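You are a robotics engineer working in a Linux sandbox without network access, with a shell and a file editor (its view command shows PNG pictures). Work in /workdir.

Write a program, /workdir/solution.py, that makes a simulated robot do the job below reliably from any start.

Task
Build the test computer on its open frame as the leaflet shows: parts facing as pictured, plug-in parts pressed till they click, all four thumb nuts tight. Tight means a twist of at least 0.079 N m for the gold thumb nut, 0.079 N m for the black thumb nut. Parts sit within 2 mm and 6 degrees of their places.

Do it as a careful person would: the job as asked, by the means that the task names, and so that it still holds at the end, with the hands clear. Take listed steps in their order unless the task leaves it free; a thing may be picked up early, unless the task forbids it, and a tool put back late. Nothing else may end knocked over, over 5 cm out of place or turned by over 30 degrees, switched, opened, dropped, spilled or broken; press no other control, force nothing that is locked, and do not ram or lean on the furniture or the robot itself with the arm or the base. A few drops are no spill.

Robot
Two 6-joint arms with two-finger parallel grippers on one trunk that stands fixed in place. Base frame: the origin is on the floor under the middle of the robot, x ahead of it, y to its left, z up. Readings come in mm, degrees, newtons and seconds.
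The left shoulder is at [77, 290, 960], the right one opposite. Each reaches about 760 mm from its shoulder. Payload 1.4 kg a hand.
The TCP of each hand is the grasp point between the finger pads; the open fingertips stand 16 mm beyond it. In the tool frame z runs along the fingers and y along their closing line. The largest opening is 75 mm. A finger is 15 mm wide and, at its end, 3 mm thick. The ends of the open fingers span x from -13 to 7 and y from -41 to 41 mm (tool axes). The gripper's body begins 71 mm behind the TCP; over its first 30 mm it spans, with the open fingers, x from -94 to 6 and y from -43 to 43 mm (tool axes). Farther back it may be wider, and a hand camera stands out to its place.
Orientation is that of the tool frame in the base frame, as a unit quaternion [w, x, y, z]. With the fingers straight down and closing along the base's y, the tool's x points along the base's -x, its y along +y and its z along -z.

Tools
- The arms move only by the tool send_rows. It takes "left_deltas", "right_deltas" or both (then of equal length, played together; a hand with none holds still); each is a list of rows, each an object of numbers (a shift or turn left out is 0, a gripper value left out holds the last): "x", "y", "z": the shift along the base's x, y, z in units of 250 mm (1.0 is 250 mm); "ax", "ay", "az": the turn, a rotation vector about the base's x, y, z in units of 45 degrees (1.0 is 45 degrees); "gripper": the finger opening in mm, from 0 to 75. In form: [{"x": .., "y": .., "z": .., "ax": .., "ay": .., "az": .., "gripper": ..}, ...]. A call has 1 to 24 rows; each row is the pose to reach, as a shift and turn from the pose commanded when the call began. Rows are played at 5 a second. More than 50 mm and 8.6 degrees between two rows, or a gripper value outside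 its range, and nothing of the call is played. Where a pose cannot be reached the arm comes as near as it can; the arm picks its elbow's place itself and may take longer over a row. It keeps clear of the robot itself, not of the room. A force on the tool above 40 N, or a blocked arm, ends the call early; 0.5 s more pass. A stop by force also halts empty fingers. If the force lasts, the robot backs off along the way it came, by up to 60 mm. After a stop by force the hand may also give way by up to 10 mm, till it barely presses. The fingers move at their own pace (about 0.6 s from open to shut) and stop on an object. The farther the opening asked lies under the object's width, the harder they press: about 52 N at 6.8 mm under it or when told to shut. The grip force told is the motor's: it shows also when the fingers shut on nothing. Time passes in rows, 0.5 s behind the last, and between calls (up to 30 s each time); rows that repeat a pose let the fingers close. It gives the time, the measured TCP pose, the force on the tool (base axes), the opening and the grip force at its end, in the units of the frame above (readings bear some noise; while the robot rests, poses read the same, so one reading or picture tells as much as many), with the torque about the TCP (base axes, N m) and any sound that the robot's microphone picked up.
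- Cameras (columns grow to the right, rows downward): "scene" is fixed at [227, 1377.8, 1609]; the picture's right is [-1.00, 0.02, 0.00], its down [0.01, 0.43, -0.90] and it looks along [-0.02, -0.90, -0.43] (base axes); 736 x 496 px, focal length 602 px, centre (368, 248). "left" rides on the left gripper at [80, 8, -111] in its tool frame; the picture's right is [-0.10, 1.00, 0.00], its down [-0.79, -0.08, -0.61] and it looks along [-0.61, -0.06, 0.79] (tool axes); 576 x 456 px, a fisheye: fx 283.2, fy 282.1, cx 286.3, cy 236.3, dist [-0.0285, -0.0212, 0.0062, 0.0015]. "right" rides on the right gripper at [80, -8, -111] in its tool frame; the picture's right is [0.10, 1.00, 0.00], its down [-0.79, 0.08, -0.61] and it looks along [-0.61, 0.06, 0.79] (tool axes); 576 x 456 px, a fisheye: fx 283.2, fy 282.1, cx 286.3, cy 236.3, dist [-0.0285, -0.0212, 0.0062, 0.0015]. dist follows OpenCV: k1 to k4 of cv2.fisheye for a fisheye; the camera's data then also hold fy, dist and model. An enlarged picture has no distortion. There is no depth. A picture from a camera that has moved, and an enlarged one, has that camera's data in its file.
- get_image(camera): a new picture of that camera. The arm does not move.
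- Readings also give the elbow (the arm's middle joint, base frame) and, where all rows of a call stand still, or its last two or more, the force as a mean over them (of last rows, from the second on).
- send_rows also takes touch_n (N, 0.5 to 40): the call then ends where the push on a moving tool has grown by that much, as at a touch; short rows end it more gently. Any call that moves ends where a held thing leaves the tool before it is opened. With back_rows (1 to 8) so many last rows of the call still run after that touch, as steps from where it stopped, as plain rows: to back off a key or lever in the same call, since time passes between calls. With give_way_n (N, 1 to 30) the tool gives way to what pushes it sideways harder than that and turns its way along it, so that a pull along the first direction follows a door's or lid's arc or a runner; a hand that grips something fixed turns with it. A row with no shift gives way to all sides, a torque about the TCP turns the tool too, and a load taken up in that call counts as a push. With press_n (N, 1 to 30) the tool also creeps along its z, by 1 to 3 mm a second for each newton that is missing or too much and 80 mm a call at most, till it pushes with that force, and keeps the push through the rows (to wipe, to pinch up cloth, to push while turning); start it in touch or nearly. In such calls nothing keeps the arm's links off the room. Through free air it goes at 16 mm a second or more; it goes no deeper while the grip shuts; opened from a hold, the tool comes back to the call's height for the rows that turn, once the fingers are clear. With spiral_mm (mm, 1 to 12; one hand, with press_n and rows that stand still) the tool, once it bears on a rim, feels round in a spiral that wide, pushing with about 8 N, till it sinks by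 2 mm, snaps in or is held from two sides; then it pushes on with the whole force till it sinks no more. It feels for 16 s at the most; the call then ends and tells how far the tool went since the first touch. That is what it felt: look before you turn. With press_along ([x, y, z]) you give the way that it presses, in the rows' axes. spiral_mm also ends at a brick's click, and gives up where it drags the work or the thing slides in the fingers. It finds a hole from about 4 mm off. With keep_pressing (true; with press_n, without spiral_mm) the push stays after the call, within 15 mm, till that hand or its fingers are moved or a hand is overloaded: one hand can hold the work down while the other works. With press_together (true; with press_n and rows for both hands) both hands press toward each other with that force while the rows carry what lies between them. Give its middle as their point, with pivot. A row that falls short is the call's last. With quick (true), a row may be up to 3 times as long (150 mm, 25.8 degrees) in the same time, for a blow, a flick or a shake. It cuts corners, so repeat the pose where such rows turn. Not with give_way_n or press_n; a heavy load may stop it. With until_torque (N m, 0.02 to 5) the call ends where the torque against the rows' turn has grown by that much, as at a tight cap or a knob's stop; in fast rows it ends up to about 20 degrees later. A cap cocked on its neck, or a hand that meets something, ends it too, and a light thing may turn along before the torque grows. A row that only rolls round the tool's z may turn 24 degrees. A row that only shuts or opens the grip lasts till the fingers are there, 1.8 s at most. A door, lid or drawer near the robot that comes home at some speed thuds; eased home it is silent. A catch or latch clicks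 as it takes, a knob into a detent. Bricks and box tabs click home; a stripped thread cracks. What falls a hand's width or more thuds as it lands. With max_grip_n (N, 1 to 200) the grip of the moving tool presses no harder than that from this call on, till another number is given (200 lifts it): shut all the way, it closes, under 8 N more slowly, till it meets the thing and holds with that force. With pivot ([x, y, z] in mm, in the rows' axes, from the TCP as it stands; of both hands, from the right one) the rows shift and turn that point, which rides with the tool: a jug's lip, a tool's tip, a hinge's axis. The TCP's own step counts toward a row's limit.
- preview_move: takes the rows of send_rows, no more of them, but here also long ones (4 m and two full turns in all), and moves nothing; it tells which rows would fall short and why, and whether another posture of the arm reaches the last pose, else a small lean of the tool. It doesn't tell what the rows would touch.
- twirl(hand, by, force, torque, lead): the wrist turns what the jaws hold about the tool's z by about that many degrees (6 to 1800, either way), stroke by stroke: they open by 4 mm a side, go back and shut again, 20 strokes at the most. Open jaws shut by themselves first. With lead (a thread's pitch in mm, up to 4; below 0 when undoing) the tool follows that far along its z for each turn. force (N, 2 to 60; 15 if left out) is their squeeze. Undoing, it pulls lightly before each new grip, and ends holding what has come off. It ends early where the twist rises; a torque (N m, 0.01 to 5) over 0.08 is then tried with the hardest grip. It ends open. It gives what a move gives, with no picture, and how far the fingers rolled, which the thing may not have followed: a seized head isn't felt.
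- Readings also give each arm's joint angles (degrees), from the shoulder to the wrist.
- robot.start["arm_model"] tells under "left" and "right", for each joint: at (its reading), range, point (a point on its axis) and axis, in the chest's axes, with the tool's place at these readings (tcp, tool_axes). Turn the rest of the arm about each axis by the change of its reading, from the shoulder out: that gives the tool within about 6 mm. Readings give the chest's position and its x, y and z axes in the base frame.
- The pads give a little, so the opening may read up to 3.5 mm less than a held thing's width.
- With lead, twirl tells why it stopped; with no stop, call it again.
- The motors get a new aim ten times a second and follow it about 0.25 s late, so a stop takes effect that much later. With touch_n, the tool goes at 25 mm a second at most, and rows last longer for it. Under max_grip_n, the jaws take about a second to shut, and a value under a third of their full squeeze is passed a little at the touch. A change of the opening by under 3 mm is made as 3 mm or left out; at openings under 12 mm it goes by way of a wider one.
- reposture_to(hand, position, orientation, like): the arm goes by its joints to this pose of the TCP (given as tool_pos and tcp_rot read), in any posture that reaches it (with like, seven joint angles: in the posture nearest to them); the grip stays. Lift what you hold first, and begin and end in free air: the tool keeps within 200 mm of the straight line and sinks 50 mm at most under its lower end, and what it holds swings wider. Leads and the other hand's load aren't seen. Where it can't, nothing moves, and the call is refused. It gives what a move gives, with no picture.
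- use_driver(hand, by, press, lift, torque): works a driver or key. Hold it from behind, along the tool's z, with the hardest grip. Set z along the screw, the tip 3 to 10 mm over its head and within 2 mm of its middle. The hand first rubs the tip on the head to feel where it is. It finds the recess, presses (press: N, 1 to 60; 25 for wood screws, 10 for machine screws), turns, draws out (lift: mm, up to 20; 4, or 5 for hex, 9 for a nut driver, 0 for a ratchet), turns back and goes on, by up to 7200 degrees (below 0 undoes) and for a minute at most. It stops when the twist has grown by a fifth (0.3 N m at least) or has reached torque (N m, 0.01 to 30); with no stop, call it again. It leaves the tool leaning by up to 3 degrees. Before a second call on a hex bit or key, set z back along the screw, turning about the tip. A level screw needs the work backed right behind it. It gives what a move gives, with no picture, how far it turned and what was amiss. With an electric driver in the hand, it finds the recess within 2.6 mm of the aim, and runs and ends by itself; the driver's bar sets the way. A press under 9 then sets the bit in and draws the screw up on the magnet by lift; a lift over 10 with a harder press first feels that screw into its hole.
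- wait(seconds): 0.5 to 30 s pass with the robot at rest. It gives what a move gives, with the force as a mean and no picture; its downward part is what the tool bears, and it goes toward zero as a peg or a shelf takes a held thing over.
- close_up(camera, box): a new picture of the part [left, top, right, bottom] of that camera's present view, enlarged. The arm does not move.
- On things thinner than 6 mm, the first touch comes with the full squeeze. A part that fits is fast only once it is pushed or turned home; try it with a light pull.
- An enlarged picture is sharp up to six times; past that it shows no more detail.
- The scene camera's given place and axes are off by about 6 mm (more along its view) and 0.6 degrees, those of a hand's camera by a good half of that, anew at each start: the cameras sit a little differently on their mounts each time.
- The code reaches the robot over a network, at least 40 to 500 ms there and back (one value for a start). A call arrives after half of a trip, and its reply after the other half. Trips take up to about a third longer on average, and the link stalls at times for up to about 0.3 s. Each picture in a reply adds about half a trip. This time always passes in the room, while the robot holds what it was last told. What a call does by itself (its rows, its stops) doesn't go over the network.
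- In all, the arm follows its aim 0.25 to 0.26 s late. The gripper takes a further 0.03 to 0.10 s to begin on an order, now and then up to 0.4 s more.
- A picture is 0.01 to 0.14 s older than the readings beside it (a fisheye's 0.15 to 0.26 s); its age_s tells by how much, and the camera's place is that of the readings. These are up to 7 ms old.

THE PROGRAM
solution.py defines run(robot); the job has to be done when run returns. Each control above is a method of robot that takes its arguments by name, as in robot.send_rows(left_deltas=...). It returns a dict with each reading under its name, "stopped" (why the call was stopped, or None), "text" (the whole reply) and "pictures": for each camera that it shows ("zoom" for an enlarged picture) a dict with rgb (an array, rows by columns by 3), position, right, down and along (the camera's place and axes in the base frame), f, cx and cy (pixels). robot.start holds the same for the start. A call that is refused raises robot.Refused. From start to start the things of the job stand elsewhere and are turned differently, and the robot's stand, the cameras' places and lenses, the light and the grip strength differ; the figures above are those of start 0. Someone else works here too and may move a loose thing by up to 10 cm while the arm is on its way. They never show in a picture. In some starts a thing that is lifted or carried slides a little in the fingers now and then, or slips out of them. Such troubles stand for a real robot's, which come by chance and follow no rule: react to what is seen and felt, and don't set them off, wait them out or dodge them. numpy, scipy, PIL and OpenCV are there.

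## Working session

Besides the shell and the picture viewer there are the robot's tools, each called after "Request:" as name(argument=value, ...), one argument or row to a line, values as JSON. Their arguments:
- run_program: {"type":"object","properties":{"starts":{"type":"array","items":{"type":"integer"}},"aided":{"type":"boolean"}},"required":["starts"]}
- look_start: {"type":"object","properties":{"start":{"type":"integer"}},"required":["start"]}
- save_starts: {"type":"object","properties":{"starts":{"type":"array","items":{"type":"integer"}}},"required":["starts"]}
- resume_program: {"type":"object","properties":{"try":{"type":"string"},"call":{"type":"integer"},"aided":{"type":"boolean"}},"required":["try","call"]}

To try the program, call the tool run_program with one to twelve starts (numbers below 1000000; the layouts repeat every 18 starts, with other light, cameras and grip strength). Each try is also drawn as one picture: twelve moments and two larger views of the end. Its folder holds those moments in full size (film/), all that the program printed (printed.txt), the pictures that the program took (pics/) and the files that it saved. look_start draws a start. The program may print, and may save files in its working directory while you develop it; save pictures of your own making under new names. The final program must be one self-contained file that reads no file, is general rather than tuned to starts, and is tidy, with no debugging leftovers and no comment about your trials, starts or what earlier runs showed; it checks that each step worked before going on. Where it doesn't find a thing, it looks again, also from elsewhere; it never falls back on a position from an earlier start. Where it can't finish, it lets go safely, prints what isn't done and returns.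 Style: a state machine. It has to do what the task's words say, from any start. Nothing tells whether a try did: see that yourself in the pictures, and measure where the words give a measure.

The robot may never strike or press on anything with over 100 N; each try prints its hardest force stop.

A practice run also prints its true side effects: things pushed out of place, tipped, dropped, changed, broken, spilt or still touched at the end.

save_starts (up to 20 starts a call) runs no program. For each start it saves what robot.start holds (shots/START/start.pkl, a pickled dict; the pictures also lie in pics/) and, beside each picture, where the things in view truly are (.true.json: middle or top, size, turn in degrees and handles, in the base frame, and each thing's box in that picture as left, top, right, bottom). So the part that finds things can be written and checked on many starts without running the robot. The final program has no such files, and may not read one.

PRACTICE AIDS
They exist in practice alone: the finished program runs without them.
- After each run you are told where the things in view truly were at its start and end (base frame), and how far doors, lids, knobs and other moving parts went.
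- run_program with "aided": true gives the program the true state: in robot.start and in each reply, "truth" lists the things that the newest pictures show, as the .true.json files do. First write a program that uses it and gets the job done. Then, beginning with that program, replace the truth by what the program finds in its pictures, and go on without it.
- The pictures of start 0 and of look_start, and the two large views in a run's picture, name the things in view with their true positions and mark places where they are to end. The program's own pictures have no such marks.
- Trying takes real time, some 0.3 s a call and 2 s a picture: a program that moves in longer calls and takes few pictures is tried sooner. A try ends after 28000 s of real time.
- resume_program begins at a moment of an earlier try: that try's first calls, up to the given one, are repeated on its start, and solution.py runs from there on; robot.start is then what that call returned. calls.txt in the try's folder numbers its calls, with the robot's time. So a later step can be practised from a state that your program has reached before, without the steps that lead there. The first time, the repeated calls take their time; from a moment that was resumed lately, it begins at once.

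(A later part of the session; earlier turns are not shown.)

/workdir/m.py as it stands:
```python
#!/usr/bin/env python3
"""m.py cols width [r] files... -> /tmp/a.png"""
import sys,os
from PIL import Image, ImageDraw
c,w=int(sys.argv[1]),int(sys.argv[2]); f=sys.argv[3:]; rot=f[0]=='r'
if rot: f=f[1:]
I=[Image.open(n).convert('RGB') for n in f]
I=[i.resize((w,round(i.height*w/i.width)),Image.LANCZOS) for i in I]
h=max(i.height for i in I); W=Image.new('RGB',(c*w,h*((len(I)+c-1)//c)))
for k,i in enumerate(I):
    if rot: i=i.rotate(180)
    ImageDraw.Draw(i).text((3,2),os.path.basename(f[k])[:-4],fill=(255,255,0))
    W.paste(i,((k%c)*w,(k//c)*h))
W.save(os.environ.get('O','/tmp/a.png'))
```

```bash
cd /workdir && sed -n 1,420p src/i_skills.py
```

```text
# ---------------------------------------------------------------------- goals

class Seat:
    """Where a part belongs. rim: how far above it the part meets its socket. early: how far above it to let go.
    lee: how far toward the near side to come down, so as to pass a tall neighbour."""

    good_enough = 10.0

    def __init__(self, computer, name, local, rim, way="laid", early=0.0, lee=0.0):
        self.computer, self.name, self.local, self.rim, self.early, self.lee = computer, name, local, rim, early, lee
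        self.screwed, self.plugged = way == "screwed", way == "plugged"
        self.forces = () if early else (6, 12, 18, 23, 27) if self.plugged else (5,)
        self.snug, self.fast, self.presses, self.hardest, self.turned, self.slant = False, False, 0, 0.0, 0.0, 0.0

    def poses(self, kind):
        count = 24 if kind.repeats > 4 else kind.repeats
        return np.array([self.computer.pose @ self.local @ pose(axes=rz(360 * k / count)) for k in range(count)])

    def align(self, thing):
        """Of the poses that count as seated, settles on the one that is most like a part's."""
        self.local = inverse(self.computer.pose) @ min(self.poses(thing.kind), key=lambda place: gap(place, thing.pose)[1])

    def holds(self, across, low, high):
        """Whether a part has its foot in the socket and is not wedged, going by its sideways error and its least and greatest height."""
        return (across < 3.0 or across < 6.5 and low < self.rim - 2.5) and high < min(self.rim + 1.0, low + 7.0)

    def options(self, planner, thing, grasps):
        """The poses that count as seated, with the cost and finger room for each arm and grasp."""
        places = self.poses(thing.kind)
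        released = np.array([raised(place, 3.5 if self.screwed else self.early) for place in places])
        relief = planner.scene.relief(thing, extra=[(thing.shape, released[0])])
        costs, rooms = planner.standing_costs(grasps, released, relief, 3.0, 2.0)
        if len(places) == 2:
            costs[1] += 4.0
        if self.screwed:
            turning = np.maximum.accumulate([np.roll(costs, steps, axis=0) for steps in range(7)])
            costs = np.minimum(turning[6], turning[3] + 8.0)
        for place, side, index in np.argwhere(np.isfinite(costs) & (len(self.forces) > 1)):
            arm, frame = planner.arms[side], grasps.frames[index]
            strength = arm.strength(arm.calibration.roughly(places[place] @ frame), inverse(frame)[:3, 3])
            costs[place, side, index] += max(max(self.forces) - strength, 0.0) * (0.05 * min(self.rim, 10.0) + self.presses)
        return places, costs, rooms


class Aside:
    """Any free place on the bench outside a banned region."""

    good_enough = 40.0

    def __init__(self, banned):
        self.banned = banned

    def options(self, planner, thing, grasps):
        relief = planner.scene.relief(thing)
        places = planner.bench_places(thing.kind, relief, thing.kind.stands[0], self.banned)
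        costs, rooms = planner.taking_costs(grasps, places, relief, relief)
        return places, costs + 6.0 * (places[:, 2, 2] < 0.9)[:, None, None], rooms


def seats(computer):
    """The leaflet's steps in their order."""
    def on_board(x, y, z):
        return pose(np.add(BOARD_ON_FRAME, (x, y, z)))

    x, y = CPU_AT
    steps = [("mainboard", on_board(0, 0, 0), 9.3),
             *(("gold nut", on_board(-HOLE_SPREAD, side * HOLE_SPREAD, 0), 7.7, "screwed", 8.5) for side in (1, -1)),
             ("processor", on_board(x, y, 3.3), 2.5),
             ("contact frame", on_board(x, y, 5.9), 13.7),
             ("heat sink", on_board(-13, 53, 1), 3.8, "plugged"),
             *(("black nut", on_board(x, y + side * STUD_SPREAD, 12.9), 6.7, "screwed", 6.5) for side in (1, -1)),
             ("power module", on_board(-4, -76, 1), 9.9, "plugged"),
             *(("memory", on_board(slot, 0, 1), 5.9, "plugged") for slot in (-44, -63)),
             ("cooler", on_board(x, y, 7.6), 5.3, "plugged"),
             ("fan", on_board(x + CRADLE_AT[0], y, 7.6 + CRADLE_AT[2] + 40), 18.0, "plugged", 10.0, 6.0),
             ("button", pose((-62, -99, PLATE_TOP)), 5.2, "plugged"),
             ("drive", pose((35, -101, PLATE_TOP + 1)), 21.0, "plugged"),
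             ("card", on_board(16, 76, 1), 9.3, "plugged")]
    return [Seat(computer, *step) for step in steps]


# --------------------------------------------------------------------- skills

OUTLOOKS = (((400, 430, 1000), 10, 5), ((400, 150, 1000), -20, 5), ((500, 130, 990), -25, 20), ((520, 380, 990), -15, 20))
NOOKS = (((370, 300, 950), 0, -12), ((600, 220, 935), -10, 30), ((370, 150, 945), -45, -8), ((570, 70, 935), -30, 30),
         ((400, 400, 945), 45, 0), ((600, 400, 935), 10, 30))


class Skills:
    """What the hands can do, each with a check that it worked."""

    def __init__(self, scene):
        self.scene, self.planner, self.arms = scene, Planner(scene), scene.arms

    # ---- moving and looking

    def other(self, arm):
        return self.arms[arm is self.arms[0]]

    def travel(self, arm, q):
        arm.watching = False
        if self.scene.bench.local is None or not arm.oriented:
            arm.follow([q])
        else:
            arm.follow(self.planner.way(arm, q), 40.0 if arm.load is None else 30.0 if arm.load.shape.radius > 20 else 16.0)

    def go(self, arm, tool):
        self.travel(arm, within_range(arm.calibration.exact(tool)))

    def park(self, arm):
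        if np.abs(arm.goal - arm.resting).max() > 1.0:
            self.travel(arm, arm.resting)

    def make_way(self, arm):
        """Sends the other arm out of the way."""
        self.park(self.other(arm))

    def look_from(self, arm, outlook, first=False):
        (x, y, z), yaw, pitch = outlook
        mirror = arm.chain.mirror
        self.make_way(arm)
        if self.scene.bench.local is not None:
            ground = self.scene.relief().maps[-1].take(Relief.cells(np.array([x, y * mirror])))
            z = max(z, ground + 45.0 + 2.0 * (0 if arm.load is None else arm.load.shape.radius))
        self.travel(arm, within_range(arm.chain.joints(pose((x, y * mirror, z), hand_axes(yaw * mirror, pitch)))))
        if arm.load is None and arm.opening < 70:
            arm.grip(75)
        if not arm.oriented:
            self.scene.calibrate(arm)
        if first:
            self.scene.orient(arm)
        if arm.oriented:
            self.scene.scan(arm)

    def look_over(self, thing, swing):
        """Scans the surroundings of a thing, or of the place where it was lost, with the nearer hand."""
        point = thing.last[:3, 3] if thing.local is None else thing.middle
        arm = min(self.arms, key=lambda arm: norm((point - arm.chain.base)[:2]))
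        way = (point - arm.chain.base) * (1, 1, 0)
        x, y, _ = arm.chain.base + unit(way) * np.clip(norm(way), 330, 500)
        yaw, pitch = math.degrees(math.atan2(way[1], way[0])) + swing, np.interp(norm(way), (420, 600), (5, 22))
        self.look_from(arm, ((max(x, 330), y * arm.chain.mirror, BENCH_TOP + 195), yaw * arm.chain.mirror, pitch))
        if thing.local is None:
            self.scene.look_back(arm, thing)

    def examine(self, fan, swing):
        """Looks the standing fan in the face."""
        for arm in sorted(self.arms, key=lambda arm: norm((fan.middle - arm.chain.base)[:2])):
            self.make_way(arm)
            path = self.planner.vantage(arm, fan, fan.middle, rz(swing) @ fan.pose[:3, 0])
            if path is not None:
                arm.grip(75)
                arm.follow(path)
                view = self.scene.zoom(arm, apply(fan.pose, fan.shape.corners), 20.0)
                if not self.scene.measure(arm, view, fan, SETTLED, NUDGED, 0.38):
                    return fan.forget()
                return self.scene.turn_fan(view, fan)

    def get_clear(self, arm):
        """Brings a hand up out of whatever it was at, and finds out whether it still holds its load."""
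        if arm.load is not None:
            arm.grip(0)
            if not arm.holds(arm.load.width):
                self.lose(arm)
        if arm.load is None and 3 < arm.opening < 70:
            arm.grip(arm.opening + 5)
        inward = unit((arm.chain.base - arm.tool[:3, 3]) * (1, 1, 0))
        for way in (UP, -arm.tool[:3, 2], unit(UP + inward)) if arm.tool[2, 3] < BENCH_TOP + 185 else ():
            with contextlib.suppress(Trouble):
                return arm.slide(shifted(arm.tool, 45.0 * way), 8.0)

    def lay_down(self, arm):
        """Leaves a held thing on a free place, if it can be, as it lies best."""
        move = self.planner.plan(arm.load, Aside(None))
        if move is None or move.action == "hand_over":
            self.shed(arm)
        else:
            self.put_down(move)

    def shed(self, arm):
        """Lays down a load that may hang any way from the fingers, along an arc that folds it back."""
        radius, base, relief = arm.load.shape.radius, arm.chain.base, self.scene.relief()
        spots = [spot for share in (1.3, 0.8, 0.3) for spot in self.planner.free_spots(relief, share * radius)
                 if 300 < norm((spot - base)[:2]) < 460]
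        if not spots:
            raise Trouble(f"there is no room to lay the {arm.load.name} down")
        way, length = unit((spots[0] - base) * (1, 1, 0)), min(2.0 * radius - 10.0, 120.0)
        start = pose(spots[0] + (TIP + 3.0) * UP - 0.5 * length * way, hand_axes(math.degrees(math.atan2(way[1], way[0])), 0))
        self.make_way(arm)
        self.withdraw(arm, max(BENCH_TOP + 150.0 + length - arm.tool[2, 3], 0.0))
        self.go(arm, raised(start, 140.0 + length))
        for height in np.linspace(length, 0, math.ceil(length / 10) + 1):
            aim = shifted(start, height * UP + math.sqrt(length ** 2 - height ** 2) * way)
            arm.slide(aim)
            if arm.tool[2, 3] > aim[2, 3] + 16.0:
                break
        self.ease(arm)
        arm.grip(arm.load.width + 25.0)
        self.lose(arm)
        self.withdraw(arm, 60.0)

    # ---- taking and leaving

    def pick(self, move, thing):
        if self.take(move, thing):
            move.arm.slide(raised(move.arm.tool, 35.0), 8.0)
            self.check_hold(move.arm)

    def take(self, move, thing):
        """Takes hold of a thing, unless it turns out to lie otherwise than planned. Gives whether it did."""
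        arm, scene = move.arm, self.scene
        self.make_way(arm)
        arm.grip(move.opening)
        self.go(arm, thing.pose @ move.grasp @ backed(STAND_OFF))
        if not self.find_again(arm, thing):
            return False
        grasp = one_grasp(thing.kind, move.grasp, move.width)
        costs, rooms = self.planner.standing_costs(grasp, scene.grounded(thing)[None], scene.relief(thing), steep=0.0)
        if not np.isfinite(costs[0, self.arms.index(arm), 0]):
            return False
        if abs(move.width + 2 * Relief.GAPS[rooms[0, 0]] - move.opening) > 1:
            arm.grip(move.width + 2 * Relief.GAPS[rooms[0, 0]])
        self.close_on(arm, thing, move.grasp, move.width)
        return True

    def headroom(self, thing, grasp):
        """How far to raise a grasp so that the fingers are over the thing."""
        tips = apply(thing.pose @ grasp, (0, 0, TIP))
        return max(apply(thing.pose, thing.shape.corners)[:, 2].max() - tips[2] + 18.0, 35.0)

    def close_on(self, arm, thing, grasp, width):
        """Brings the open fingers round a thing and takes it."""
        before, near = (thing.pose @ grasp @ backed(distance) for distance in (32.0, 12.0))
        arm.follow(arm.line(arm.tool, before) + arm.line(before, near), 12.0)
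        self.pinch(arm, thing, grasp, width, -10.0 * near[:3, 2])
        held = inverse(thing.pose) @ arm.tool
        square = turn(np.degrees(np.cross(held[:3, 1], grasp[:3, 1]))) if thing.kind.repeats <= 4 else np.eye(3)
        held = pose(held[:3, 3] + grasp[:3, 1] * ((grasp[:3, 3] - held[:3, 3]) @ grasp[:3, 1]), square @ held[:3, :3])
        thing.put(inverse(held), variances((1.1, 0.4, 1.0, 1.0, 1.5, 1.0)), arm)
        arm.load, thing.width = thing, width

    def pinch(self, arm, thing, grasp, width, back):
        depth, blocked = min(1.0, 0.06 * np.ptp(thing.shape.corners, axis=0).min() + 0.3), 0
        for attempt in range(7):
            arm.approach(thing.pose @ grasp, back)
            if attempt == 0 and not (self.scene.look_at(arm, thing, STILL, SLIPPED if thing.hand else NUDGED) or self.hidden(arm, thing)):
                raise Trouble(f"the {thing.name} is not between the fingers")
            miss = (inverse(thing.pose @ grasp) @ arm.tool)[:3, 3]
            trace("close_on miss", miss)
            if np.all(np.abs(miss) < np.array([1.5, 1.5, depth]) * (1 + 0.15 * attempt)):
                break
            if miss[2] < -4.5:
                blocked += 1
                if blocked == 3:
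                    raise Trouble(f"the fingers do not get round the {thing.name}")
                above = grasp @ backed(4.0 - miss[2])
                self.settle(arm, lambda: thing.pose @ above, back)
                self.scene.look_at(arm, thing, UNSURE if thing.hand else SETTLED)
        arm.grip(0)
        trace("gripped", arm.opening, width)
        if not arm.holds(width) or arm.opening > width + 2.5:
            arm.grip(width + 12)
            raise Trouble(f"the fingers shut to {arm.opening:.0f} mm on the {thing.name}")

    def check_hold(self, arm):
        thing = arm.load
        if not arm.holds(thing.width):
            raise Trouble(f"the {thing.name} slipped out of the fingers")

    def lose(self, arm):
        self.scene.distrust(arm.load.middle)
        arm.load.forget()
        arm.load = None

    def let_go(self, arm, opening, spread=(1.0, 1.0, 1.0, 1.5, 1.5, 2.0)):
        thing, place = arm.load, arm.load.pose
        arm.grip(opening)
        thing.put(place, variances(spread))
        arm.load = None

    def put_down(self, move):
        arm, thing = move.arm, move.arm.load
        self.make_way(arm)
        self.go(arm, raised(move.place, 22.0) @ inverse(thing.local))
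        self.check_hold(arm)
        self.scene.look_at(arm, thing, SLIDING, SLIPPED)
        arm.approach(raised(move.place, 4.0) @ inverse(thing.local), 10.0 * UP)
        arm.slide(raised(move.place, -2.5) @ inverse(thing.local), 2.5)
        self.ease(arm)
        self.let_go(arm, move.opening)
        thing.local = settled(thing.kind, thing.local, apply(move.place, thing.shape.corners)[:, 2].min())
        arm.slide(raised(arm.tool @ backed(STAND_OFF), 3.0), 8.0)

    def hand_over(self, move, thing):
        giver, taker, scene = thing.hand, move.arm, self.scene
        self.make_way(giver)
        self.go(giver, move.place @ inverse(thing.local))
        self.check_hold(giver)
        scene.look_at(giver, thing, SLIDING, SLIPPED)
        taker.grip(move.opening)
        self.go(taker, thing.pose @ move.grasp @ backed(STAND_OFF))
        if not scene.look_at(taker, thing, UNSURE, SLIPPED):
            raise Trouble(f"the {taker.side} hand does not see the {thing.name} in the other one")
        width = thing.width
        self.close_on(taker, thing, move.grasp, move.width)
        giver.load = None
        taker.slide(taker.tool)
        giver.grip(width + 14)
        giver.slide(giver.tool @ backed(STAND_OFF), 10.0)
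        self.park(giver)
        self.check_hold(taker)

    def draw(self, move):
        """Draws the frame along by one of its studs, taking some of its weight."""
        arm, scene, frame = move.arm, self.scene, self.scene.computer
        self.make_way(arm)
        self.go(arm, raised(frame.pose @ move.grasp, 35.0))
        if not scene.look_at(arm, frame, STANDING, NUDGED):
            frame.forget()
            raise Trouble("the frame is not where it was")
        arm.grip(move.opening)
        arm.slide(raised(frame.pose @ move.grasp, 12.0))
        self.pinch(arm, frame, move.grasp, move.width, 10.0 * UP)
        start, tips = arm.tool, (0, 0, TIP - 4)
        with contextlib.suppress(Trouble):
            arm.haul(arm.line(start, shifted(start, move.shift)), 10.0 * unit(move.shift) + 8.0 * UP, tips)
        trace("drawn", move.shift, apply(arm.tool, tips) - apply(start, tips), gap(start, arm.tool), arm.force, arm.opening)
        arm.push(arm.tool, np.zeros(3), tips)
        shift = (apply(arm.tool, tips) - apply(start, tips)) * (1, 1, 0)
        stud = min(STUDS, key=lambda stud: norm(move.grasp[:2, 3] - stud))
        frame.put(towed(frame, apply(frame.pose, (*stud, 0)), shift)[-1], variances((6, 6, 0.2, 0.1, 0.1, 5)))
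        arm.grip(move.opening)
        self.withdraw(arm, 60.0)
        arm.grip(75)
        if not scene.measure(arm, scene.picture(arm), frame):
            frame.forget()

    def drag(self, move, thing):
        """Slides a thing along under the fingertips."""
        arm, tips = move.arm, np.array([0.0, 0.0, TIP])
        self.make_way(arm)
        arm.grip(move.opening)
        self.go(arm, raised(thing.pose @ move.grasp, 30.0))
        if not self.find_again(arm, thing):
            return
        self.settle(arm, lambda: raised(thing.pose @ move.grasp, 4.0), 10.0 * UP)
        arm.slide(raised(thing.pose @ move.grasp, -1.0), 2.5)
        force = min(4.0 if thing.shape.radius < 20 else 6.0, 0.47 * arm.strength(arm.posture.q, tips))
        arm.push(arm.tool, -force * UP, tips)
        start, end = arm.tool, move.place @ move.grasp
        end[2, 3] = start[2, 3]
        arm.haul(arm.line(start, end), force * (0.45 * unit(move.shift) - UP), tips)
        trace("dragged", move.shift, apply(arm.tool, tips) - apply(start, tips), arm.force)
        arm.push(arm.tool, np.zeros(3), tips)
        self.withdraw(arm, 45.0)
        thing.put(move.place, variances((8, 8, 1.0, 1.5, 1.5, 10)))
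        if not self.scene.look_at(arm, thing, least=0.47):
            thing.forget()

    def shove(self, move, thing):
        """Pushes a thing along from the side with the shut fingertips."""
        arm, tips = move.arm, np.array([0.0, 0.0, TIP])
        self.make_way(arm)
        arm.grip(0)
        self.go(arm, raised(thing.pose @ move.grasp, self.headroom(thing, move.grasp)))
        if not self.find_again(arm, thing):
            return
        start = thing.pose @ move.grasp
        self.settle(arm, lambda: raised(start, 12.0), 10.0 * UP)
        arm.slide(start, 4.0)
        arm.haul(arm.line(start, shifted(start, move.shift)), 1.2 * unit(move.shift), tips)
        trace("shoved", move.shift, apply(arm.tool, tips) - apply(start, tips), arm.force)
        arm.slide(shifted(arm.tool, -3.0 * unit(move.shift)), 3.0)
        self.withdraw(arm, self.headroom(thing, move.grasp) + 10.0)
        arm.grip(75)
        thing.put(move.place, variances((8, 8, 2.0, 3.0, 3.0, 10)))
        if not self.scene.look_at(arm, thing, least=0.5):
            thing.forget()

    def tip_up(self, move, thing):
        """Pushes the flat fan against a tray's edge and rolls it up on end over that edge."""
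        arm, wall, tips = move.arm, move.place, np.array([0.0, 0.0, TIP])
        tools, forces = tipping_path(move.grasp)
        self.make_way(arm)
        arm.grip(move.opening)
        self.go(arm, raised(wall @ shifted(tools[0], (-22, 0, 0)), 40.0))
        if not self.find_again(arm, thing):
            return
        self.scene.turn_fan(self.scene.zoom(arm, apply(thing.pose, thing.shape.corners)), thing)
        outermost = apply(inverse(wall) @ thing.pose, thing.shape.corners)[:, 0].min()
        arm.approach(wall @ shifted(tools[0], (outermost + 76.0, 0, 0)), 25.0 * UP)
        tools, forces = wall @ tools, forces @ wall[:3, :3].T
        arm.haul(arm.line(arm.tool, tools[0]), 0.5 * forces[0], tips)
        arm.push(tools[0], forces[0], tips)
        trace("against", (inverse(tools[0]) @ arm.tool)[:3, 3], arm.force)
        arm.haul([arm.calibration.exact(tool) for tool in tools], forces, tips)
        trace("tipped", (inverse(tools[-1]) @ arm.tool)[:3, 3], arm.force)
        arm.push(arm.tool, np.zeros(3), tips)
        self.withdraw(arm, 45.0)
        arm.grip(75)
        lying = max(SQUARE_TURNS, key=lambda axes: np.sum(axes * (inverse(wall) @ thing.pose)[:3, :3]))
        thing.put(wall @ pose((8.5, 0, 40), ry(90) @ lying), variances((3, 5, 2, 3, 5, 4), wall[:3, :3]))
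        if not self.scene.look_at(arm, thing, least=0.47):
            thing.forget()

    def find_again(self, arm, thing):
        """Whether a thing on the bench still lies much as it did, as far as the camera can tell."""
        before, wobbly = thing.pose, self.scene.is_loose(thing) and (thing.shape.radius > 25 or thing.last is not None)
        if not (self.scene.look_at(arm, thing, SETTLED, NUDGED + TOPPLED * wobbly, 0.38) or self.hidden(arm, thing)):
            thing.forget()
            return False
        return gap(before, thing.pose)[0] < 15 and not (thing.shape.radius < 20 and self.scene.reconsider(arm, thing))

    def hidden(self, arm, thing):
        arm.lens.eye = arm.eye
        return self.scene.exposure(arm.lens, thing) < 0.35

    def ease(self, arm):
```

```bash
cd /workdir && sed -n 468,765p runs/066_start110/printed.txt | grep -v "^guess\|   cand\|^hole" | grep -v "checkpoint.*search\|BAD" | cut -c1-170 | head -70; ./m.py 4 490 runs/066_start110/m022.jpg runs/066_start110/m141.jpg runs/066_start110/m142.jpg runs/066_start110/m143.jpg runs/066_start110/m144.jpg runs/066_start110/m145.jpg runs/066_start110/m147.jpg runs/066_start110/m148.jpg
```

```text
choose black nut
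== checkpoint 519 coax black nut t=1150 real=1711
coax black nut drag left -29.52 0.0 [-52.73  60.25   0.  ] [710.   275.   740.01]
== checkpoint 519 drag black nut t=1150 real=1712
141 meas black nut     ok  q0.60 s0.68 c0.53 n242 su4.4 tw[ 6.2  2.3 -5.2  0.8  0.7 -0.6] @[768.8 217.2 734.8]
   #526 send_rows [] stopped in row 16 (left hand): the force on the tool passed its limit at 40 N (the readings are from after the stop); the commanded pose is now the m
Trouble in 'drag': the left arm was stopped: stopped in row 16 (left hand): the force on the tool passed its limit at 40 N (the readings are from after the stop); the com
== checkpoint 527 recover black nut t=1173 real=1732
== checkpoint 531 review black nut t=1180 real=1737
143 meas black nut     ok  q0.43 s0.38 c0.49 n184 su3.8 tw[-0.2 -8.7 -0.7 -0.5  0.3 -0.9] @[767.8 207.3 739. ]
choose black nut
== checkpoint 535 coax black nut t=1187 real=1745
coax black nut drag left 10.27 0.0 [-38.87  41.43   0.  ] [729.98 255.03 739.68]
== checkpoint 535 drag black nut t=1187 real=1747
147 iden black nut     ok  q0.57 s0.66 c0.49 n133 su1.1 tw[ 4.7  0.4 -3.7  5.1 -3.9  4.4] @[781.3 214.9 742.1]
choose black nut
== checkpoint 544 coax black nut t=1201 real=1770
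== checkpoint 544 make_room black nut t=1201 real=1771
Trouble in 'make_room': the black nut cannot be got hold of
== checkpoint 544 recover black nut t=1201 real=1771
== checkpoint 547 review black nut t=1211 real=1775
swinging [-0.02 -0.2   0.44 -0.17  0.    0.  ]
swinging [ 0.   -0.23  0.41 -0.18 -0.11  0.08]
156 iden black nut     ok  q0.57 s0.59 c0.56 n219 su1.4 tw[-2.3 -0.8  2.3 -7.1  1.9 -9.3] @[770.3 201.4 747.3]
choose black nut
== checkpoint 579 coax black nut t=1269 real=1852
coax black nut drag left -25.46 0.0 [-56.63 -39.31   0.  ] [714.91 162.44 745.93]
== checkpoint 579 drag black nut t=1269 real=1853
swinging [-0.04  0.28 -0.55  0.18 -0.12  0.06]
157 meas black nut*    ok  q0.49 s0.53 c0.46 n124 su3.3 tw[15.9  8.2 -8.9  6.2 12.3  1. ] @[786.3 210.6 735.9]
choose black nut
== checkpoint 583 coax black nut t=1280 real=1861
== checkpoint 583 make_room black nut t=1280 real=1862
Trouble in 'make_room': the black nut cannot be got hold of
== checkpoint 583 recover black nut t=1280 real=1863
== checkpoint 586 review black nut t=1287 real=1867
swinging [ 0.01  0.3  -0.49  0.22 -0.02  0.04]
162 iden black nut     ok  q0.57 s0.63 c0.53 n165 su3.1 tw[ 11.3   0.9  -9.4 -12.4 -17.3   7.1] @[784.7 203.4 735.2]
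choose black nut
== checkpoint 613 coax black nut t=1347 real=1937
== checkpoint 613 make_room black nut t=1347 real=1938
Trouble in 'make_room': the black nut cannot be got hold of
== checkpoint 613 recover black nut t=1347 real=1938
== checkpoint 615 review black nut t=1354 real=1942
164 iden black nut     ok  q0.58 s0.63 c0.53 n119 su1.3 tw[ 6.5  0.7 -6.3 -4.2 -1.2  3.8] @[786.6 203.3 735.3]
choose black nut
== checkpoint 619 coax black nut t=1356 real=1950
== checkpoint 619 make_room black nut t=1356 real=1951
Trouble in 'make_room': the black nut cannot be got hold of
== checkpoint 619 recover black nut t=1356 real=1951
== checkpoint 621 review black nut t=1362 real=1954
swinging [-0.03 -0.22  0.44 -0.22 -0.07 -0.11]
171 meas button        ok  q0.63 s0.73 c0.54 n193 su0.7 tw[ 0.3 -1.4 -2.4  0.   0.1 -0.3] @[529.8 398.  745.7]
swinging [-0.   -0.21  0.42 -0.29 -0.11  0.02]
172 iden black nut     ok  q0.61 s0.66 c0.57 n124 su1.7 tw[-14.2  -1.1  10.9  -5.1  -4.7  -1.9] @[757.9 203.2 756.1]
choose black nut
== checkpoint 651 coax black nut t=1400 real=2017
coax black nut drag left -30.52 0.0 [-76.49 -56.4    0.  ] [690.02 147.36 747.86]
== checkpoint 651 drag black nut t=1400 real=2019
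swinging [-0.05  0.19 -0.46  0.2  -0.12 -0.03]
173 meas black nut*    ok  q0.49 s0.49 c0.49 n199 su3.2 tw[ 21.5   6.6 -11.    6.7   3.9   6.3] @[787.8 211.5 736.3]
choose black nut
== checkpoint 655 coax black nut t=1412 real=2030
== checkpoint 655 make_room black nut t=1412 real=2032
Trouble in 'make_room': the black nut cannot be got hold of
== checkpoint 655 recover black nut t=1412 real=2032
== checkpoint 658 review black nut t=1420 real=2038
177 iden black nut     ok  q0.57 s0.62 c0.53 n160 su0.8 tw[-2.2 -0.2  2.6 -0.4 -3.1 -4.1] @[771.2 209.1 747.4]
choose black nut
== checkpoint 671 coax black nut t=1447 real=2075
```

View /tmp/a.png

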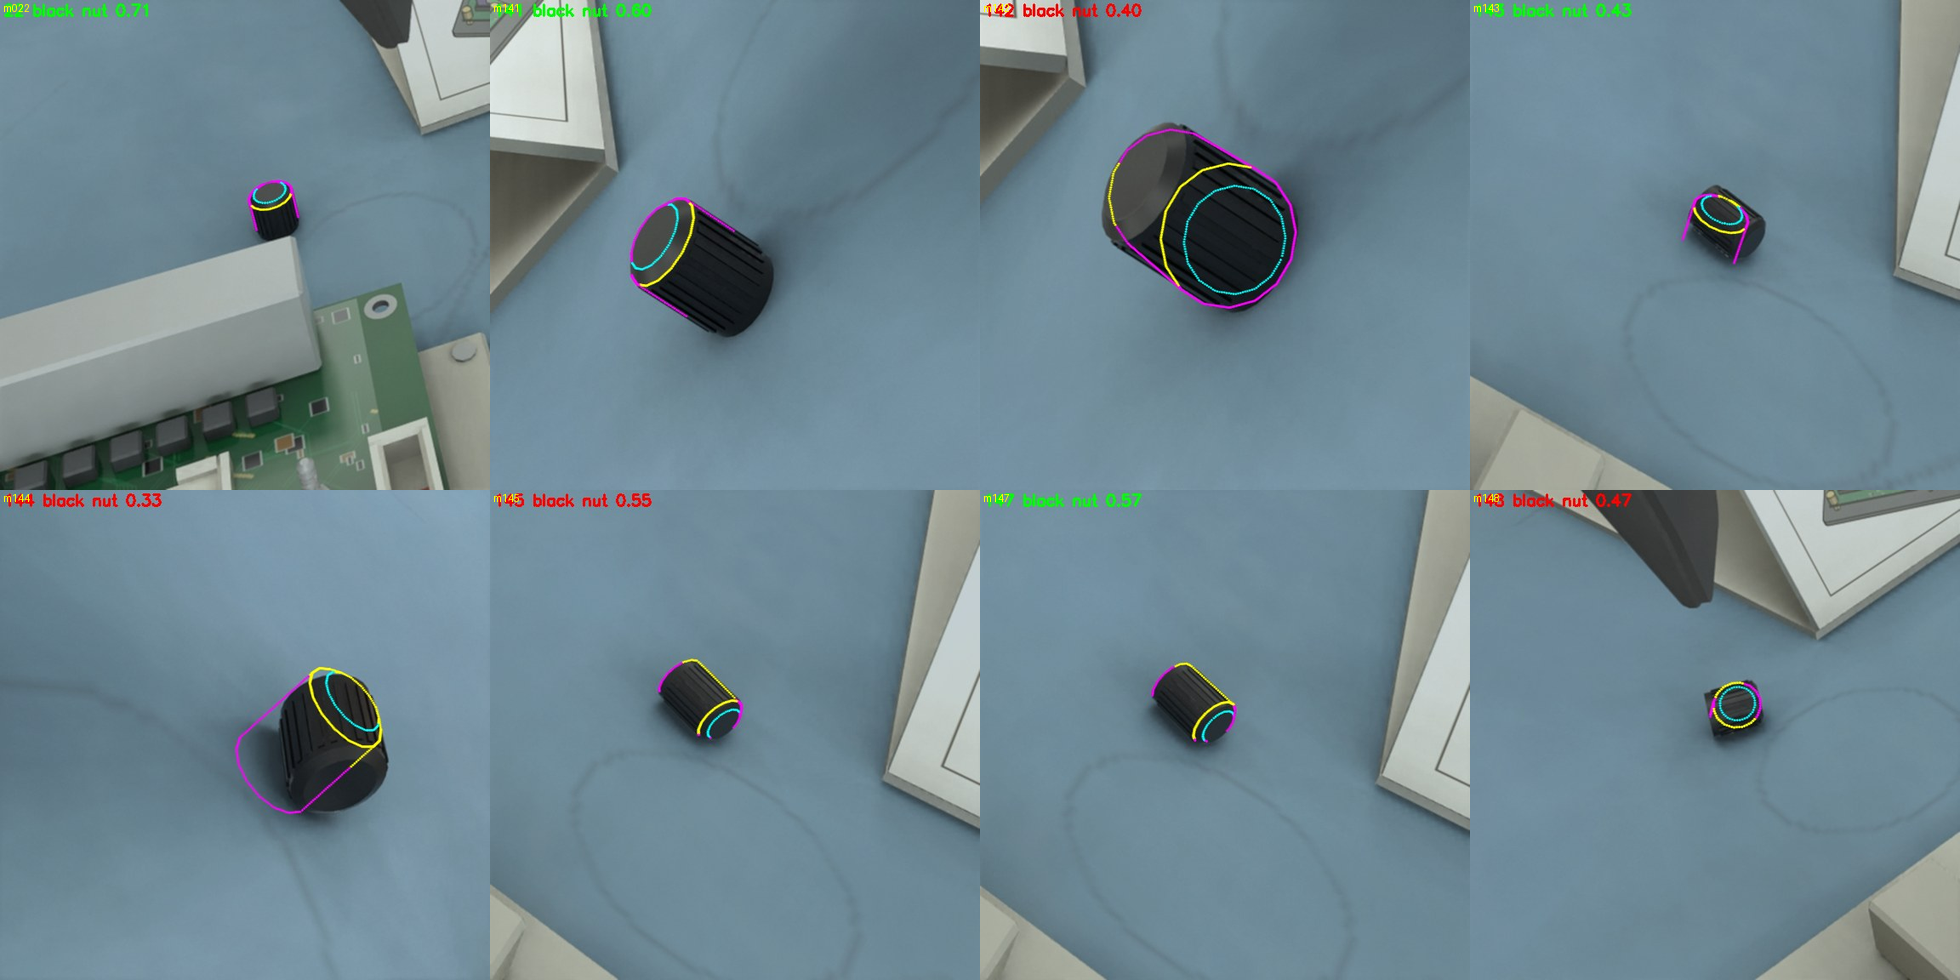

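```bash
cd /workdir && sed -n 519,532p runs/066_start110/calls.txt; cat runs/066_start110/ck0527.txt | head -30; echo; sed -n 748,760p runs/066_start110/printed.txt | cut -c1-220; ls runs/066_start110/film; cat src/f_arm.py
```

```text
519 1150.2 s close_up
520 1155.1 s send_rows
521 1159.9 s send_rows
522 1160.1 s close_up
523 1160.8 s close_up
524 1164.6 s send_rows
525 1168.5 s send_rows
526 1172.4 s send_rows
527 1173.3 s reposture_to
528 1177.1 s send_rows
529 1178.0 s reposture_to
530 1179.1 s send_rows
531 1180.0 s reposture_to
532 1185.4 s send_rows
t: 1173.3
left_tool_pos: [772.5, 187.9, 731.0]
left_tcp_rot: [0.457, 0.652, 0.591, 0.127]
left_ft_force: [0.6, 0.1, 1.8]
left_moment: [-0.01, 0.0, 0.06]
left_gripper_width: 0.0
left_gripper_force: 0.1
left_joint angles: [7.5, 94.0, 0.0, 23.4, 8.6, 69.6, -77.6]
left_elbow: [341.1, 263.1, 942.0]
right_tool_pos: [346.8, -429.8, 1001.9]
right_tcp_rot: [0.066, 0.087, 0.994, -0.008]
right_ft_force: [-0.5, 0.6, 0.1]
right_moment: [0.02, 0.0, -0.02]
right_gripper_width: 45.0
right_gripper_force: 0.1
right_joint angles: [-23.4, 12.1, 0.0, 85.3, 75.1, 88.4, -13.2]
right_elbow: [129.0, -330.0, 1217.9]
chest position: [-0.2, 0.1, 960.1]
chest axes: [[1.0, 0.0, 0.0001], [0.0, 1.0, 0.0], [-0.0001, 0.0, 1.0]]
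stops so far: 1, the hardest at 40 N
choose black nut
== checkpoint 671 coax black nut t=1447 real=2075
coax black nut drag left -26.43 0.0 [-57.38 -40.49   0.  ] [715.45 168.73 745.54]
== checkpoint 671 drag black nut t=1447 real=2077
swinging [-0.04  0.27 -0.56  0.16 -0.14 -0.05]
178 meas black nut*    ok  q0.43 s0.45 c0.41 n240 su1.8 tw[14.4  3.2 -1.9  1.7  1.6 -4. ] @[787.4 212.1 743.6]
   cand [(0.53, 90), (0.53, 90), (0.37, 0), (0.27, 180)] 0.41 1.09 0.58
179 iden black nut     BAD q0.53 s0.57 c0.50 n388 su0.9 tw[ 0.5 -0.7 -0.5 -0.2  0.1 -3.3] @[782.5 212.5 746.2]
   #677 send_rows [] stopped in row 12 (left hand): the force on the tool passed its limit at 40 N (the readings are from after the stop); the commanded pose is now the measured one []
Trouble in 'drag': the left arm was stopped: stopped in row 12 (left hand): the force on the tool passed its limit at 40 N (the readings are from after the stop); the commanded pose is now the measured one
== checkpoint 678 recover black nut t=1464 real=2091
== checkpoint 681 review black nut t=1470 real=2095
choose black nut
00_0s.png
01_47s.png
02_140s.png
03_226s.png
04_351s.png
05_541s.png
06_832s.png
07_1025s.png
08_1265s.png
09_1563s.png
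10_2140s.png
11_2391s.png


# ---------------------------------------------------------------------- arms

SHUT_TIPS = oblong((-5.9, 6.6), (-2.8, 2.8), TIP)


class Trouble(Exception):
    """A step did not go as it should."""


class Ear:
    """Counts the push fits that have clicked home and not popped out again, and keeps where a hand was at the last pop."""

    def __init__(self):
        self.clicks, self.popped = 0, None


class Arm:
    """One arm. Poses given to it are true ones: it allows for calibration, friction, load and soft joints."""

    STIFFNESS = np.array([80.0, 80.0, 80.0, 10.0, 10.0, 10.0]) * 1000 * np.pi / 180
    LAG = np.array([0.25, 0.75, 0.6, 0.55, 0.45, 0.33])
    RUN_UP = np.array([0.35, 0.8, 0.8, 0.8, 0.7, 0.7])
    PACE = np.array([0.2, 0.12, 0.12, 0.16, 0.2, 1.0])

    def __init__(self, robot, side, belief, ear):
        self.robot, self.side, self.chain, self.ear = robot, side, Chain(side), ear
        self.posture, self.clicked = Posture(np.zeros(6), np.zeros(6)), False
        self.note(robot.start)
        self.aim = self.posture.q.copy()
        self.lens = View(robot.start["pictures"][side])
        self.calibration = Calibration(self.chain, inverse(self.chain.tool(self.aim)) @ self.lens.read, belief)
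        self.leads = np.array([-self.LAG, self.LAG])
        self.resting = self.chain.joints(pose((350, 430 * self.chain.mirror, 1000), hand_axes(10 * self.chain.mirror, 8)))
        self.goal, self.load, self.gain, self.oriented, self.watching = self.aim.copy(), None, np.ones(3), False, False

    @property
    def tool(self):
        return self.calibration.tool(self.posture)

    @property
    def eye(self):
        return self.calibration.eye(self.posture)

    def note(self, reply):
        w, x, y, z = reply[self.side + "_tcp_rot"]
        self.posture.q = self.chain.joints(pose(reply[self.side + "_tool_pos"], Rotation.from_quat((x, y, z, w)).as_matrix()))
        self.opening, self.force = reply[self.side + "_gripper_width"], np.array(reply[self.side + "_ft_force"])
        self.moment = np.array(reply[self.side + "_moment"])
        self.reply, self.heard = reply, " ".join(line for line in reply["text"].splitlines() if line.startswith("heard"))
        for sound in re.findall("click|snap|pop", self.heard):
            self.clicked = sound != "pop"
            self.ear.clicks += 1 if self.clicked else -1
            self.ear.popped = self.ear.popped if self.clicked else self.tool[:3, 3]

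    def picture(self, box=None):
        """A picture, or an enlarged part of one, taken while the arm is at rest."""
        for _ in range(4):
            if box is None:
                picture = self.robot.get_image(camera=self.side)["pictures"][self.side]
            else:
                picture = self.robot.close_up(camera=self.side, box=[float(edge) for edge in box])["pictures"]["zoom"]
            view, before = View(picture, gain=self.gain), self.posture.q
            self.posture.q = self.chain.joints(view.read @ inverse(self.calibration.mount))
            if np.abs(self.posture.q - before).max() < 0.4:
                break
            trace("swinging", self.posture.q - before)
        self.calibration.wander(1.0)
        view.eye = self.eye
        return view

    def yielding(self, q, force, point):
        """Degrees that the joints give way to a force at a point in the tool frame."""
        points, hinges, tool = self.chain.links(q)
        return (np.cross(apply(tool, point) - points, force) * hinges).sum(1) / self.STIFFNESS

    def command(self, q, way):
        """The joint command under which the arm stops at q when it comes from a given side."""
        aim = q + self.leads.mean(0) + way * (self.leads[1] - self.leads[0]) / 2
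        if self.load is not None:
            aim = aim + self.yielding(q, UP * self.load.kind.weight, apply(self.load.local, self.load.kind.centre))
        return aim

    def play(self, aims, opening=None, **options):
        """Sends joint commands as rows."""
        aims = [np.clip(aim, np.maximum(JOINT_LOW, (-180, -180, LEAST_BEND - 6.0, -180, -180, -180)) + 0.1, JOINT_HIGH - 0.1) for aim in aims]
        longest = np.array([46.0, 8.2]) * (3 if options.get("quick") else 1)
        tools = [self.chain.tool(aim) for aim in (self.aim, *aims)]
        counts = [math.floor((gap(a, b) / longest).max()) + 1 for a, b in zip(tools, tools[1:])]
        aims = [aim for a, b, count in zip([self.aim, *aims], aims, counts) for aim in np.linspace(a, b, count + 1)[1:]]
        while aims:
            part, aims, start = aims[:24], aims[24:], self.chain.tool(self.aim)
            steps = [np.r_[(tool[:3, 3] - start[:3, 3]) / 250, turn_of(tool[:3, :3] @ start[:3, :3].T) / 45]
                     for tool in map(self.chain.tool, part)]
            rows = [dict(zip(("x", "y", "z", "ax", "ay", "az"), map(float, step))) for step in steps]
            if opening is not None:
                rows[0]["gripper"] = opening
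            self.note(self.robot.send_rows(**{self.side + "_deltas": rows}, **options))
            self.calibration.wander(np.abs(part[-1] - self.aim).max())
            for aim in part:
                self.posture.trend = np.clip(self.posture.trend + (aim - self.aim) / self.LAG, -1, 1)
                self.aim = aim
            if self.reply["stopped"] or "out of reach" in self.reply["text"]:
                reason = self.reply["stopped"] or "out of reach"
                self.relax()
                raise Trouble(f"the {self.side} arm was stopped: {reason}")

    def relax(self):
        """Makes the present pose the commanded one."""
        self.aim, self.goal = self.posture.q.copy(), self.posture.q.copy()
        self.restate()

    def restate(self):
        """Names the commanded pose outright, since rows only ever add to it."""
        tool = self.chain.tool(self.aim)
        x, y, z, w = Rotation.from_matrix(tool[:3, :3]).as_quat()
        self.note(self.robot.reposture_to(hand=self.side, position=tool[:3, 3].tolist(), orientation=[w, x, y, z]))

    def timed(self, aims, speed):
        """Rows along a string of commands, of so many millimetres at most, that go gently at the ends and near full stretch."""
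        aims = np.array([self.aim, *aims])
        shares = np.linspace(0, 1, 9)[1:, None]
        fine = np.vstack([aims[:1], *(a + shares * (b - a) for a, b in zip(aims, aims[1:]))])
        tools = [self.chain.tool(q) for q in fine]
        steps = np.c_[[gap(a, b) for a, b in zip(tools, tools[1:])], np.abs(np.diff(fine, axis=0))]
        limits = np.r_[speed, min(7.5, speed / 3), np.maximum(speed * self.PACE, 1.5)]
        stretched = steps[:, 4] / np.interp(fine[1:, 2], (30, 55), (1.1, 5.0))
        clock = np.cumsum(np.r_[0.0, np.maximum((steps / limits).max(1), stretched) + 1e-9])
        count = math.ceil(clock[-1]) + 2
        pace = np.minimum(np.minimum(np.arange(1, count + 1), np.arange(count, 0, -1)), 3.0)
        pace = np.full(count, 1.0) if count < 5 else pace
        while clock[-1] * pace.max() / pace.sum() > 1.0:
            pace = np.insert(pace, len(pace) // 2, pace.max())
        moments = np.cumsum(pace) / pace.sum() * clock[-1]
        rows = np.stack([np.interp(moments, clock, joint) for joint in fine.T], 1)
        return [*rows, rows[-1]]

    def commands(self, path):
        """Commands for a string of joint positions, each leading in the direction in which the joint moves."""
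        aims, way, last = [], self.posture.trend, self.goal
        for q in path:
            way = np.clip(way + (q - last) / 0.1, -1, 1)
            aims.append(self.command(q, way))
            last = q
        return aims

    def follow(self, path, speed=40.0):
        rows = self.timed(self.commands(path), speed)
        self.play(rows + rows[-1:] * 2 * (speed > 20))
        self.goal = path[-1]

    def line(self, start, end):
        """Joint positions along the straight way between two poses."""
        count = math.ceil(max(gap(start, end)) / 8) + 1
        return [self.reaching(blend(start, end, share)) for share in np.linspace(0, 1, count + 1)[1:]]

    def reaching(self, tool):
        """The joint position for a pose. Where the arm is too short, the hand leans out about its own or its load's foot."""
        def leaning(angle):
            return self.calibration.exact(turned_about(tool, foot, turn(angle * axis)))

        def spare(angle):
            q = leaning(angle)
            return min(q[2] - LEAST_BEND, JOINT_HIGH[3] - 1.0 - q[3])

        points = apply(tool, SHUT_TIPS if self.load is None else apply(self.load.local, self.load.shape.corners))
        foot, axis = points[points[:, 2] < points[:, 2].min() + 4.0].mean(0), unit(np.cross(tool[:3, 3] - self.chain.base, UP))
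        return within_range(leaning(brentq(spare, 0.0, 30.0, xtol=0.02) if spare(0.0) < 0 < spare(30.0) else 0.0))

    def slide(self, tool, speed=12.0):
        self.follow(self.line(self.tool, tool), speed)

    def approach(self, tool, back):
        """Comes to a pose from a little way back, with every joint running up from a known side."""
        start = within_range(self.calibration.exact(shifted(tool, back)))
        step = self.calibration.exact(tool) - start
        way = np.where(np.abs(step) > 0.15, np.sign(step), (1, 1, 1, 1, 1, self.chain.mirror))
        q = self.calibration.exact(tool, way)
        behind = q - way * np.maximum(np.abs(step), self.RUN_UP)
        first, second, last = self.command(behind, -way), self.command(behind, way), self.command(q, way)
        count = max(4, math.ceil(norm(back) / 6))
        rows = self.timed([first], 15.0) + [second + (last - second) * share for share in np.linspace(0, 1, count + 1)]
        self.play([*rows, last])
        self.goal = q
        if (self.tool - tool)[:3, 3] @ unit(back) < 2.5:
            self.learn_leads(q, (way > 0).astype(int))

    def learn_leads(self, q, side):
        effect = self.chain.jacobian(q) * np.repeat((1.0, 2.5), 3)[:, None]
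        miss = np.clip(np.linalg.solve(effect.T @ effect + 0.8 * np.eye(6), effect.T @ effect @ (q - self.posture.q)), -1, 1)
        self.leads[side, np.arange(6)] += 0.5 * miss
        self.leads[1 - side, np.arange(6)] += 0.2 * miss
        self.leads = np.clip(self.leads, [-2.4 * self.LAG, 0 * self.LAG], [0 * self.LAG, 2.4 * self.LAG])

    def strength(self, q, point, way=-UP):
        """The hardest push at a point in the tool frame that the soft joints can keep up."""
        give = self.yielding(q, 20.0 * way, point)
        far, wide = gap(self.chain.tool(q), self.chain.tool(q + give))
        return 20.0 * min(112.0 / far, 18.5 / wide, 9.7 / abs(give[1]))

    def push(self, tool, force, point, rows=5):
        """Aims at a pose and leans toward it with a force that acts at a point in the tool frame."""
        q = self.calibration.exact(tool)
        aim = self.command(q, np.zeros(6)) + self.yielding(q, force, point)
        far, wide = gap(self.chain.tool(self.aim), self.chain.tool(aim))
        rows = max(rows, math.ceil(max(far / 30, wide / 5)))
        self.play([self.aim + (aim - self.aim) * share for share in (*np.linspace(0, 1, rows + 1)[1:], 1.0)])
        self.goal = self.posture.q.copy()

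    def thrust(self, tool, force, point):
        """Raises a push for a moment to more than the arm can keep up."""
        q = self.calibration.exact(tool)
        top = self.command(q, np.zeros(6)) + self.yielding(q, force, point)
        far, wide = gap(self.chain.tool(self.aim), self.chain.tool(top))
        rise = np.linspace(self.aim, top, math.ceil(max(far / 130, wide / 23)) + 1)
        self.play([*rise[1:], top, top, *rise[-2::-1], self.aim], quick=True)
        self.goal = self.posture.q.copy()

    def haul(self, path, force, point):
        """Moves along joint positions against a force."""
        forces = np.broadcast_to(force, (len(path), 3))
        aims = [aim + self.yielding(q, load, point) for aim, q, load in zip(self.commands(path), path, forces)]
        self.play(self.timed(aims, 6.0))
        self.goal = self.posture.q.copy()

    def stir(self, tool, radius, force, point):
        """Presses down at a pose while going round it in ever smaller circles."""
        angles = np.radians(np.arange(0, 22 * 50, 50))
        ways = np.c_[np.cos(angles), np.sin(angles), 0 * angles]
        sizes = np.linspace(1.0, 0.25, len(ways))
        path = [self.calibration.exact(shifted(tool, radius * size * way)) for size, way in zip(sizes, ways)]
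        forces = [force * (0.25 * size * np.cross(UP, way) - UP) for size, way in zip(sizes, ways)]
        aims = [aim + self.yielding(q, load, point) for aim, q, load in zip(self.commands(path), path, forces)]
        q = self.calibration.exact(tool)
        self.play([*aims, *[self.command(q, np.zeros(6)) + self.yielding(q, -force * UP, point)] * 2])
        self.goal = self.posture.q.copy()

    def spin(self, tool, angle, step, force=np.zeros(3), middle=None, opening=None):
        """Turns the hand from a pose about a vertical axis, by so many degrees a row, after setting the fingers."""
        count, middle = math.ceil(abs(angle) / step), tool[:3, 3] if middle is None else middle
        shares = np.r_[0.5, np.arange(1.5, count + 1), count + 1] / (count + 1)
        path = [self.calibration.exact(turned_about(tool, middle, rz(angle * share))) for share in shares]
        aims = [aim + self.yielding(q, force, np.zeros(3)) for aim, q in zip(self.commands(path), path)]
        self.play([self.aim] * (opening is not None) + [*aims, aims[-1]], opening, quick=step > 7)
        self.goal = path[-1]

    def holds(self, width):
        """Whether the shut fingers stand far enough apart to have a thing of some width between them."""
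        return self.opening > max(0.85 * width - 1.5, width - 7.0)

    def grip(self, opening):
        for _ in range(3):
            self.note(self.robot.send_rows(**{self.side + "_deltas": [{"gripper": float(np.clip(opening, 0, 75))}] * 2}))
            if not self.reply["stopped"]:
                return
            self.relax()


def drawn_in(q):
    """Joint positions with an overstretched elbow bent a little, without turning the hand."""
    short = np.maximum(LEAST_BEND - q[..., 2:3], 0.0)
    return q + short * (0, 0, 1, -1, 0, 0) + np.minimum(short, LEAST_BEND - STRAIGHT) / 2 * (0, -1, 0, 1, 0, 0)


def within_range(q):
    """The nearest joint position that the arm can take."""
    return np.clip(drawn_in(q), JOINT_LOW, JOINT_HIGH)
```

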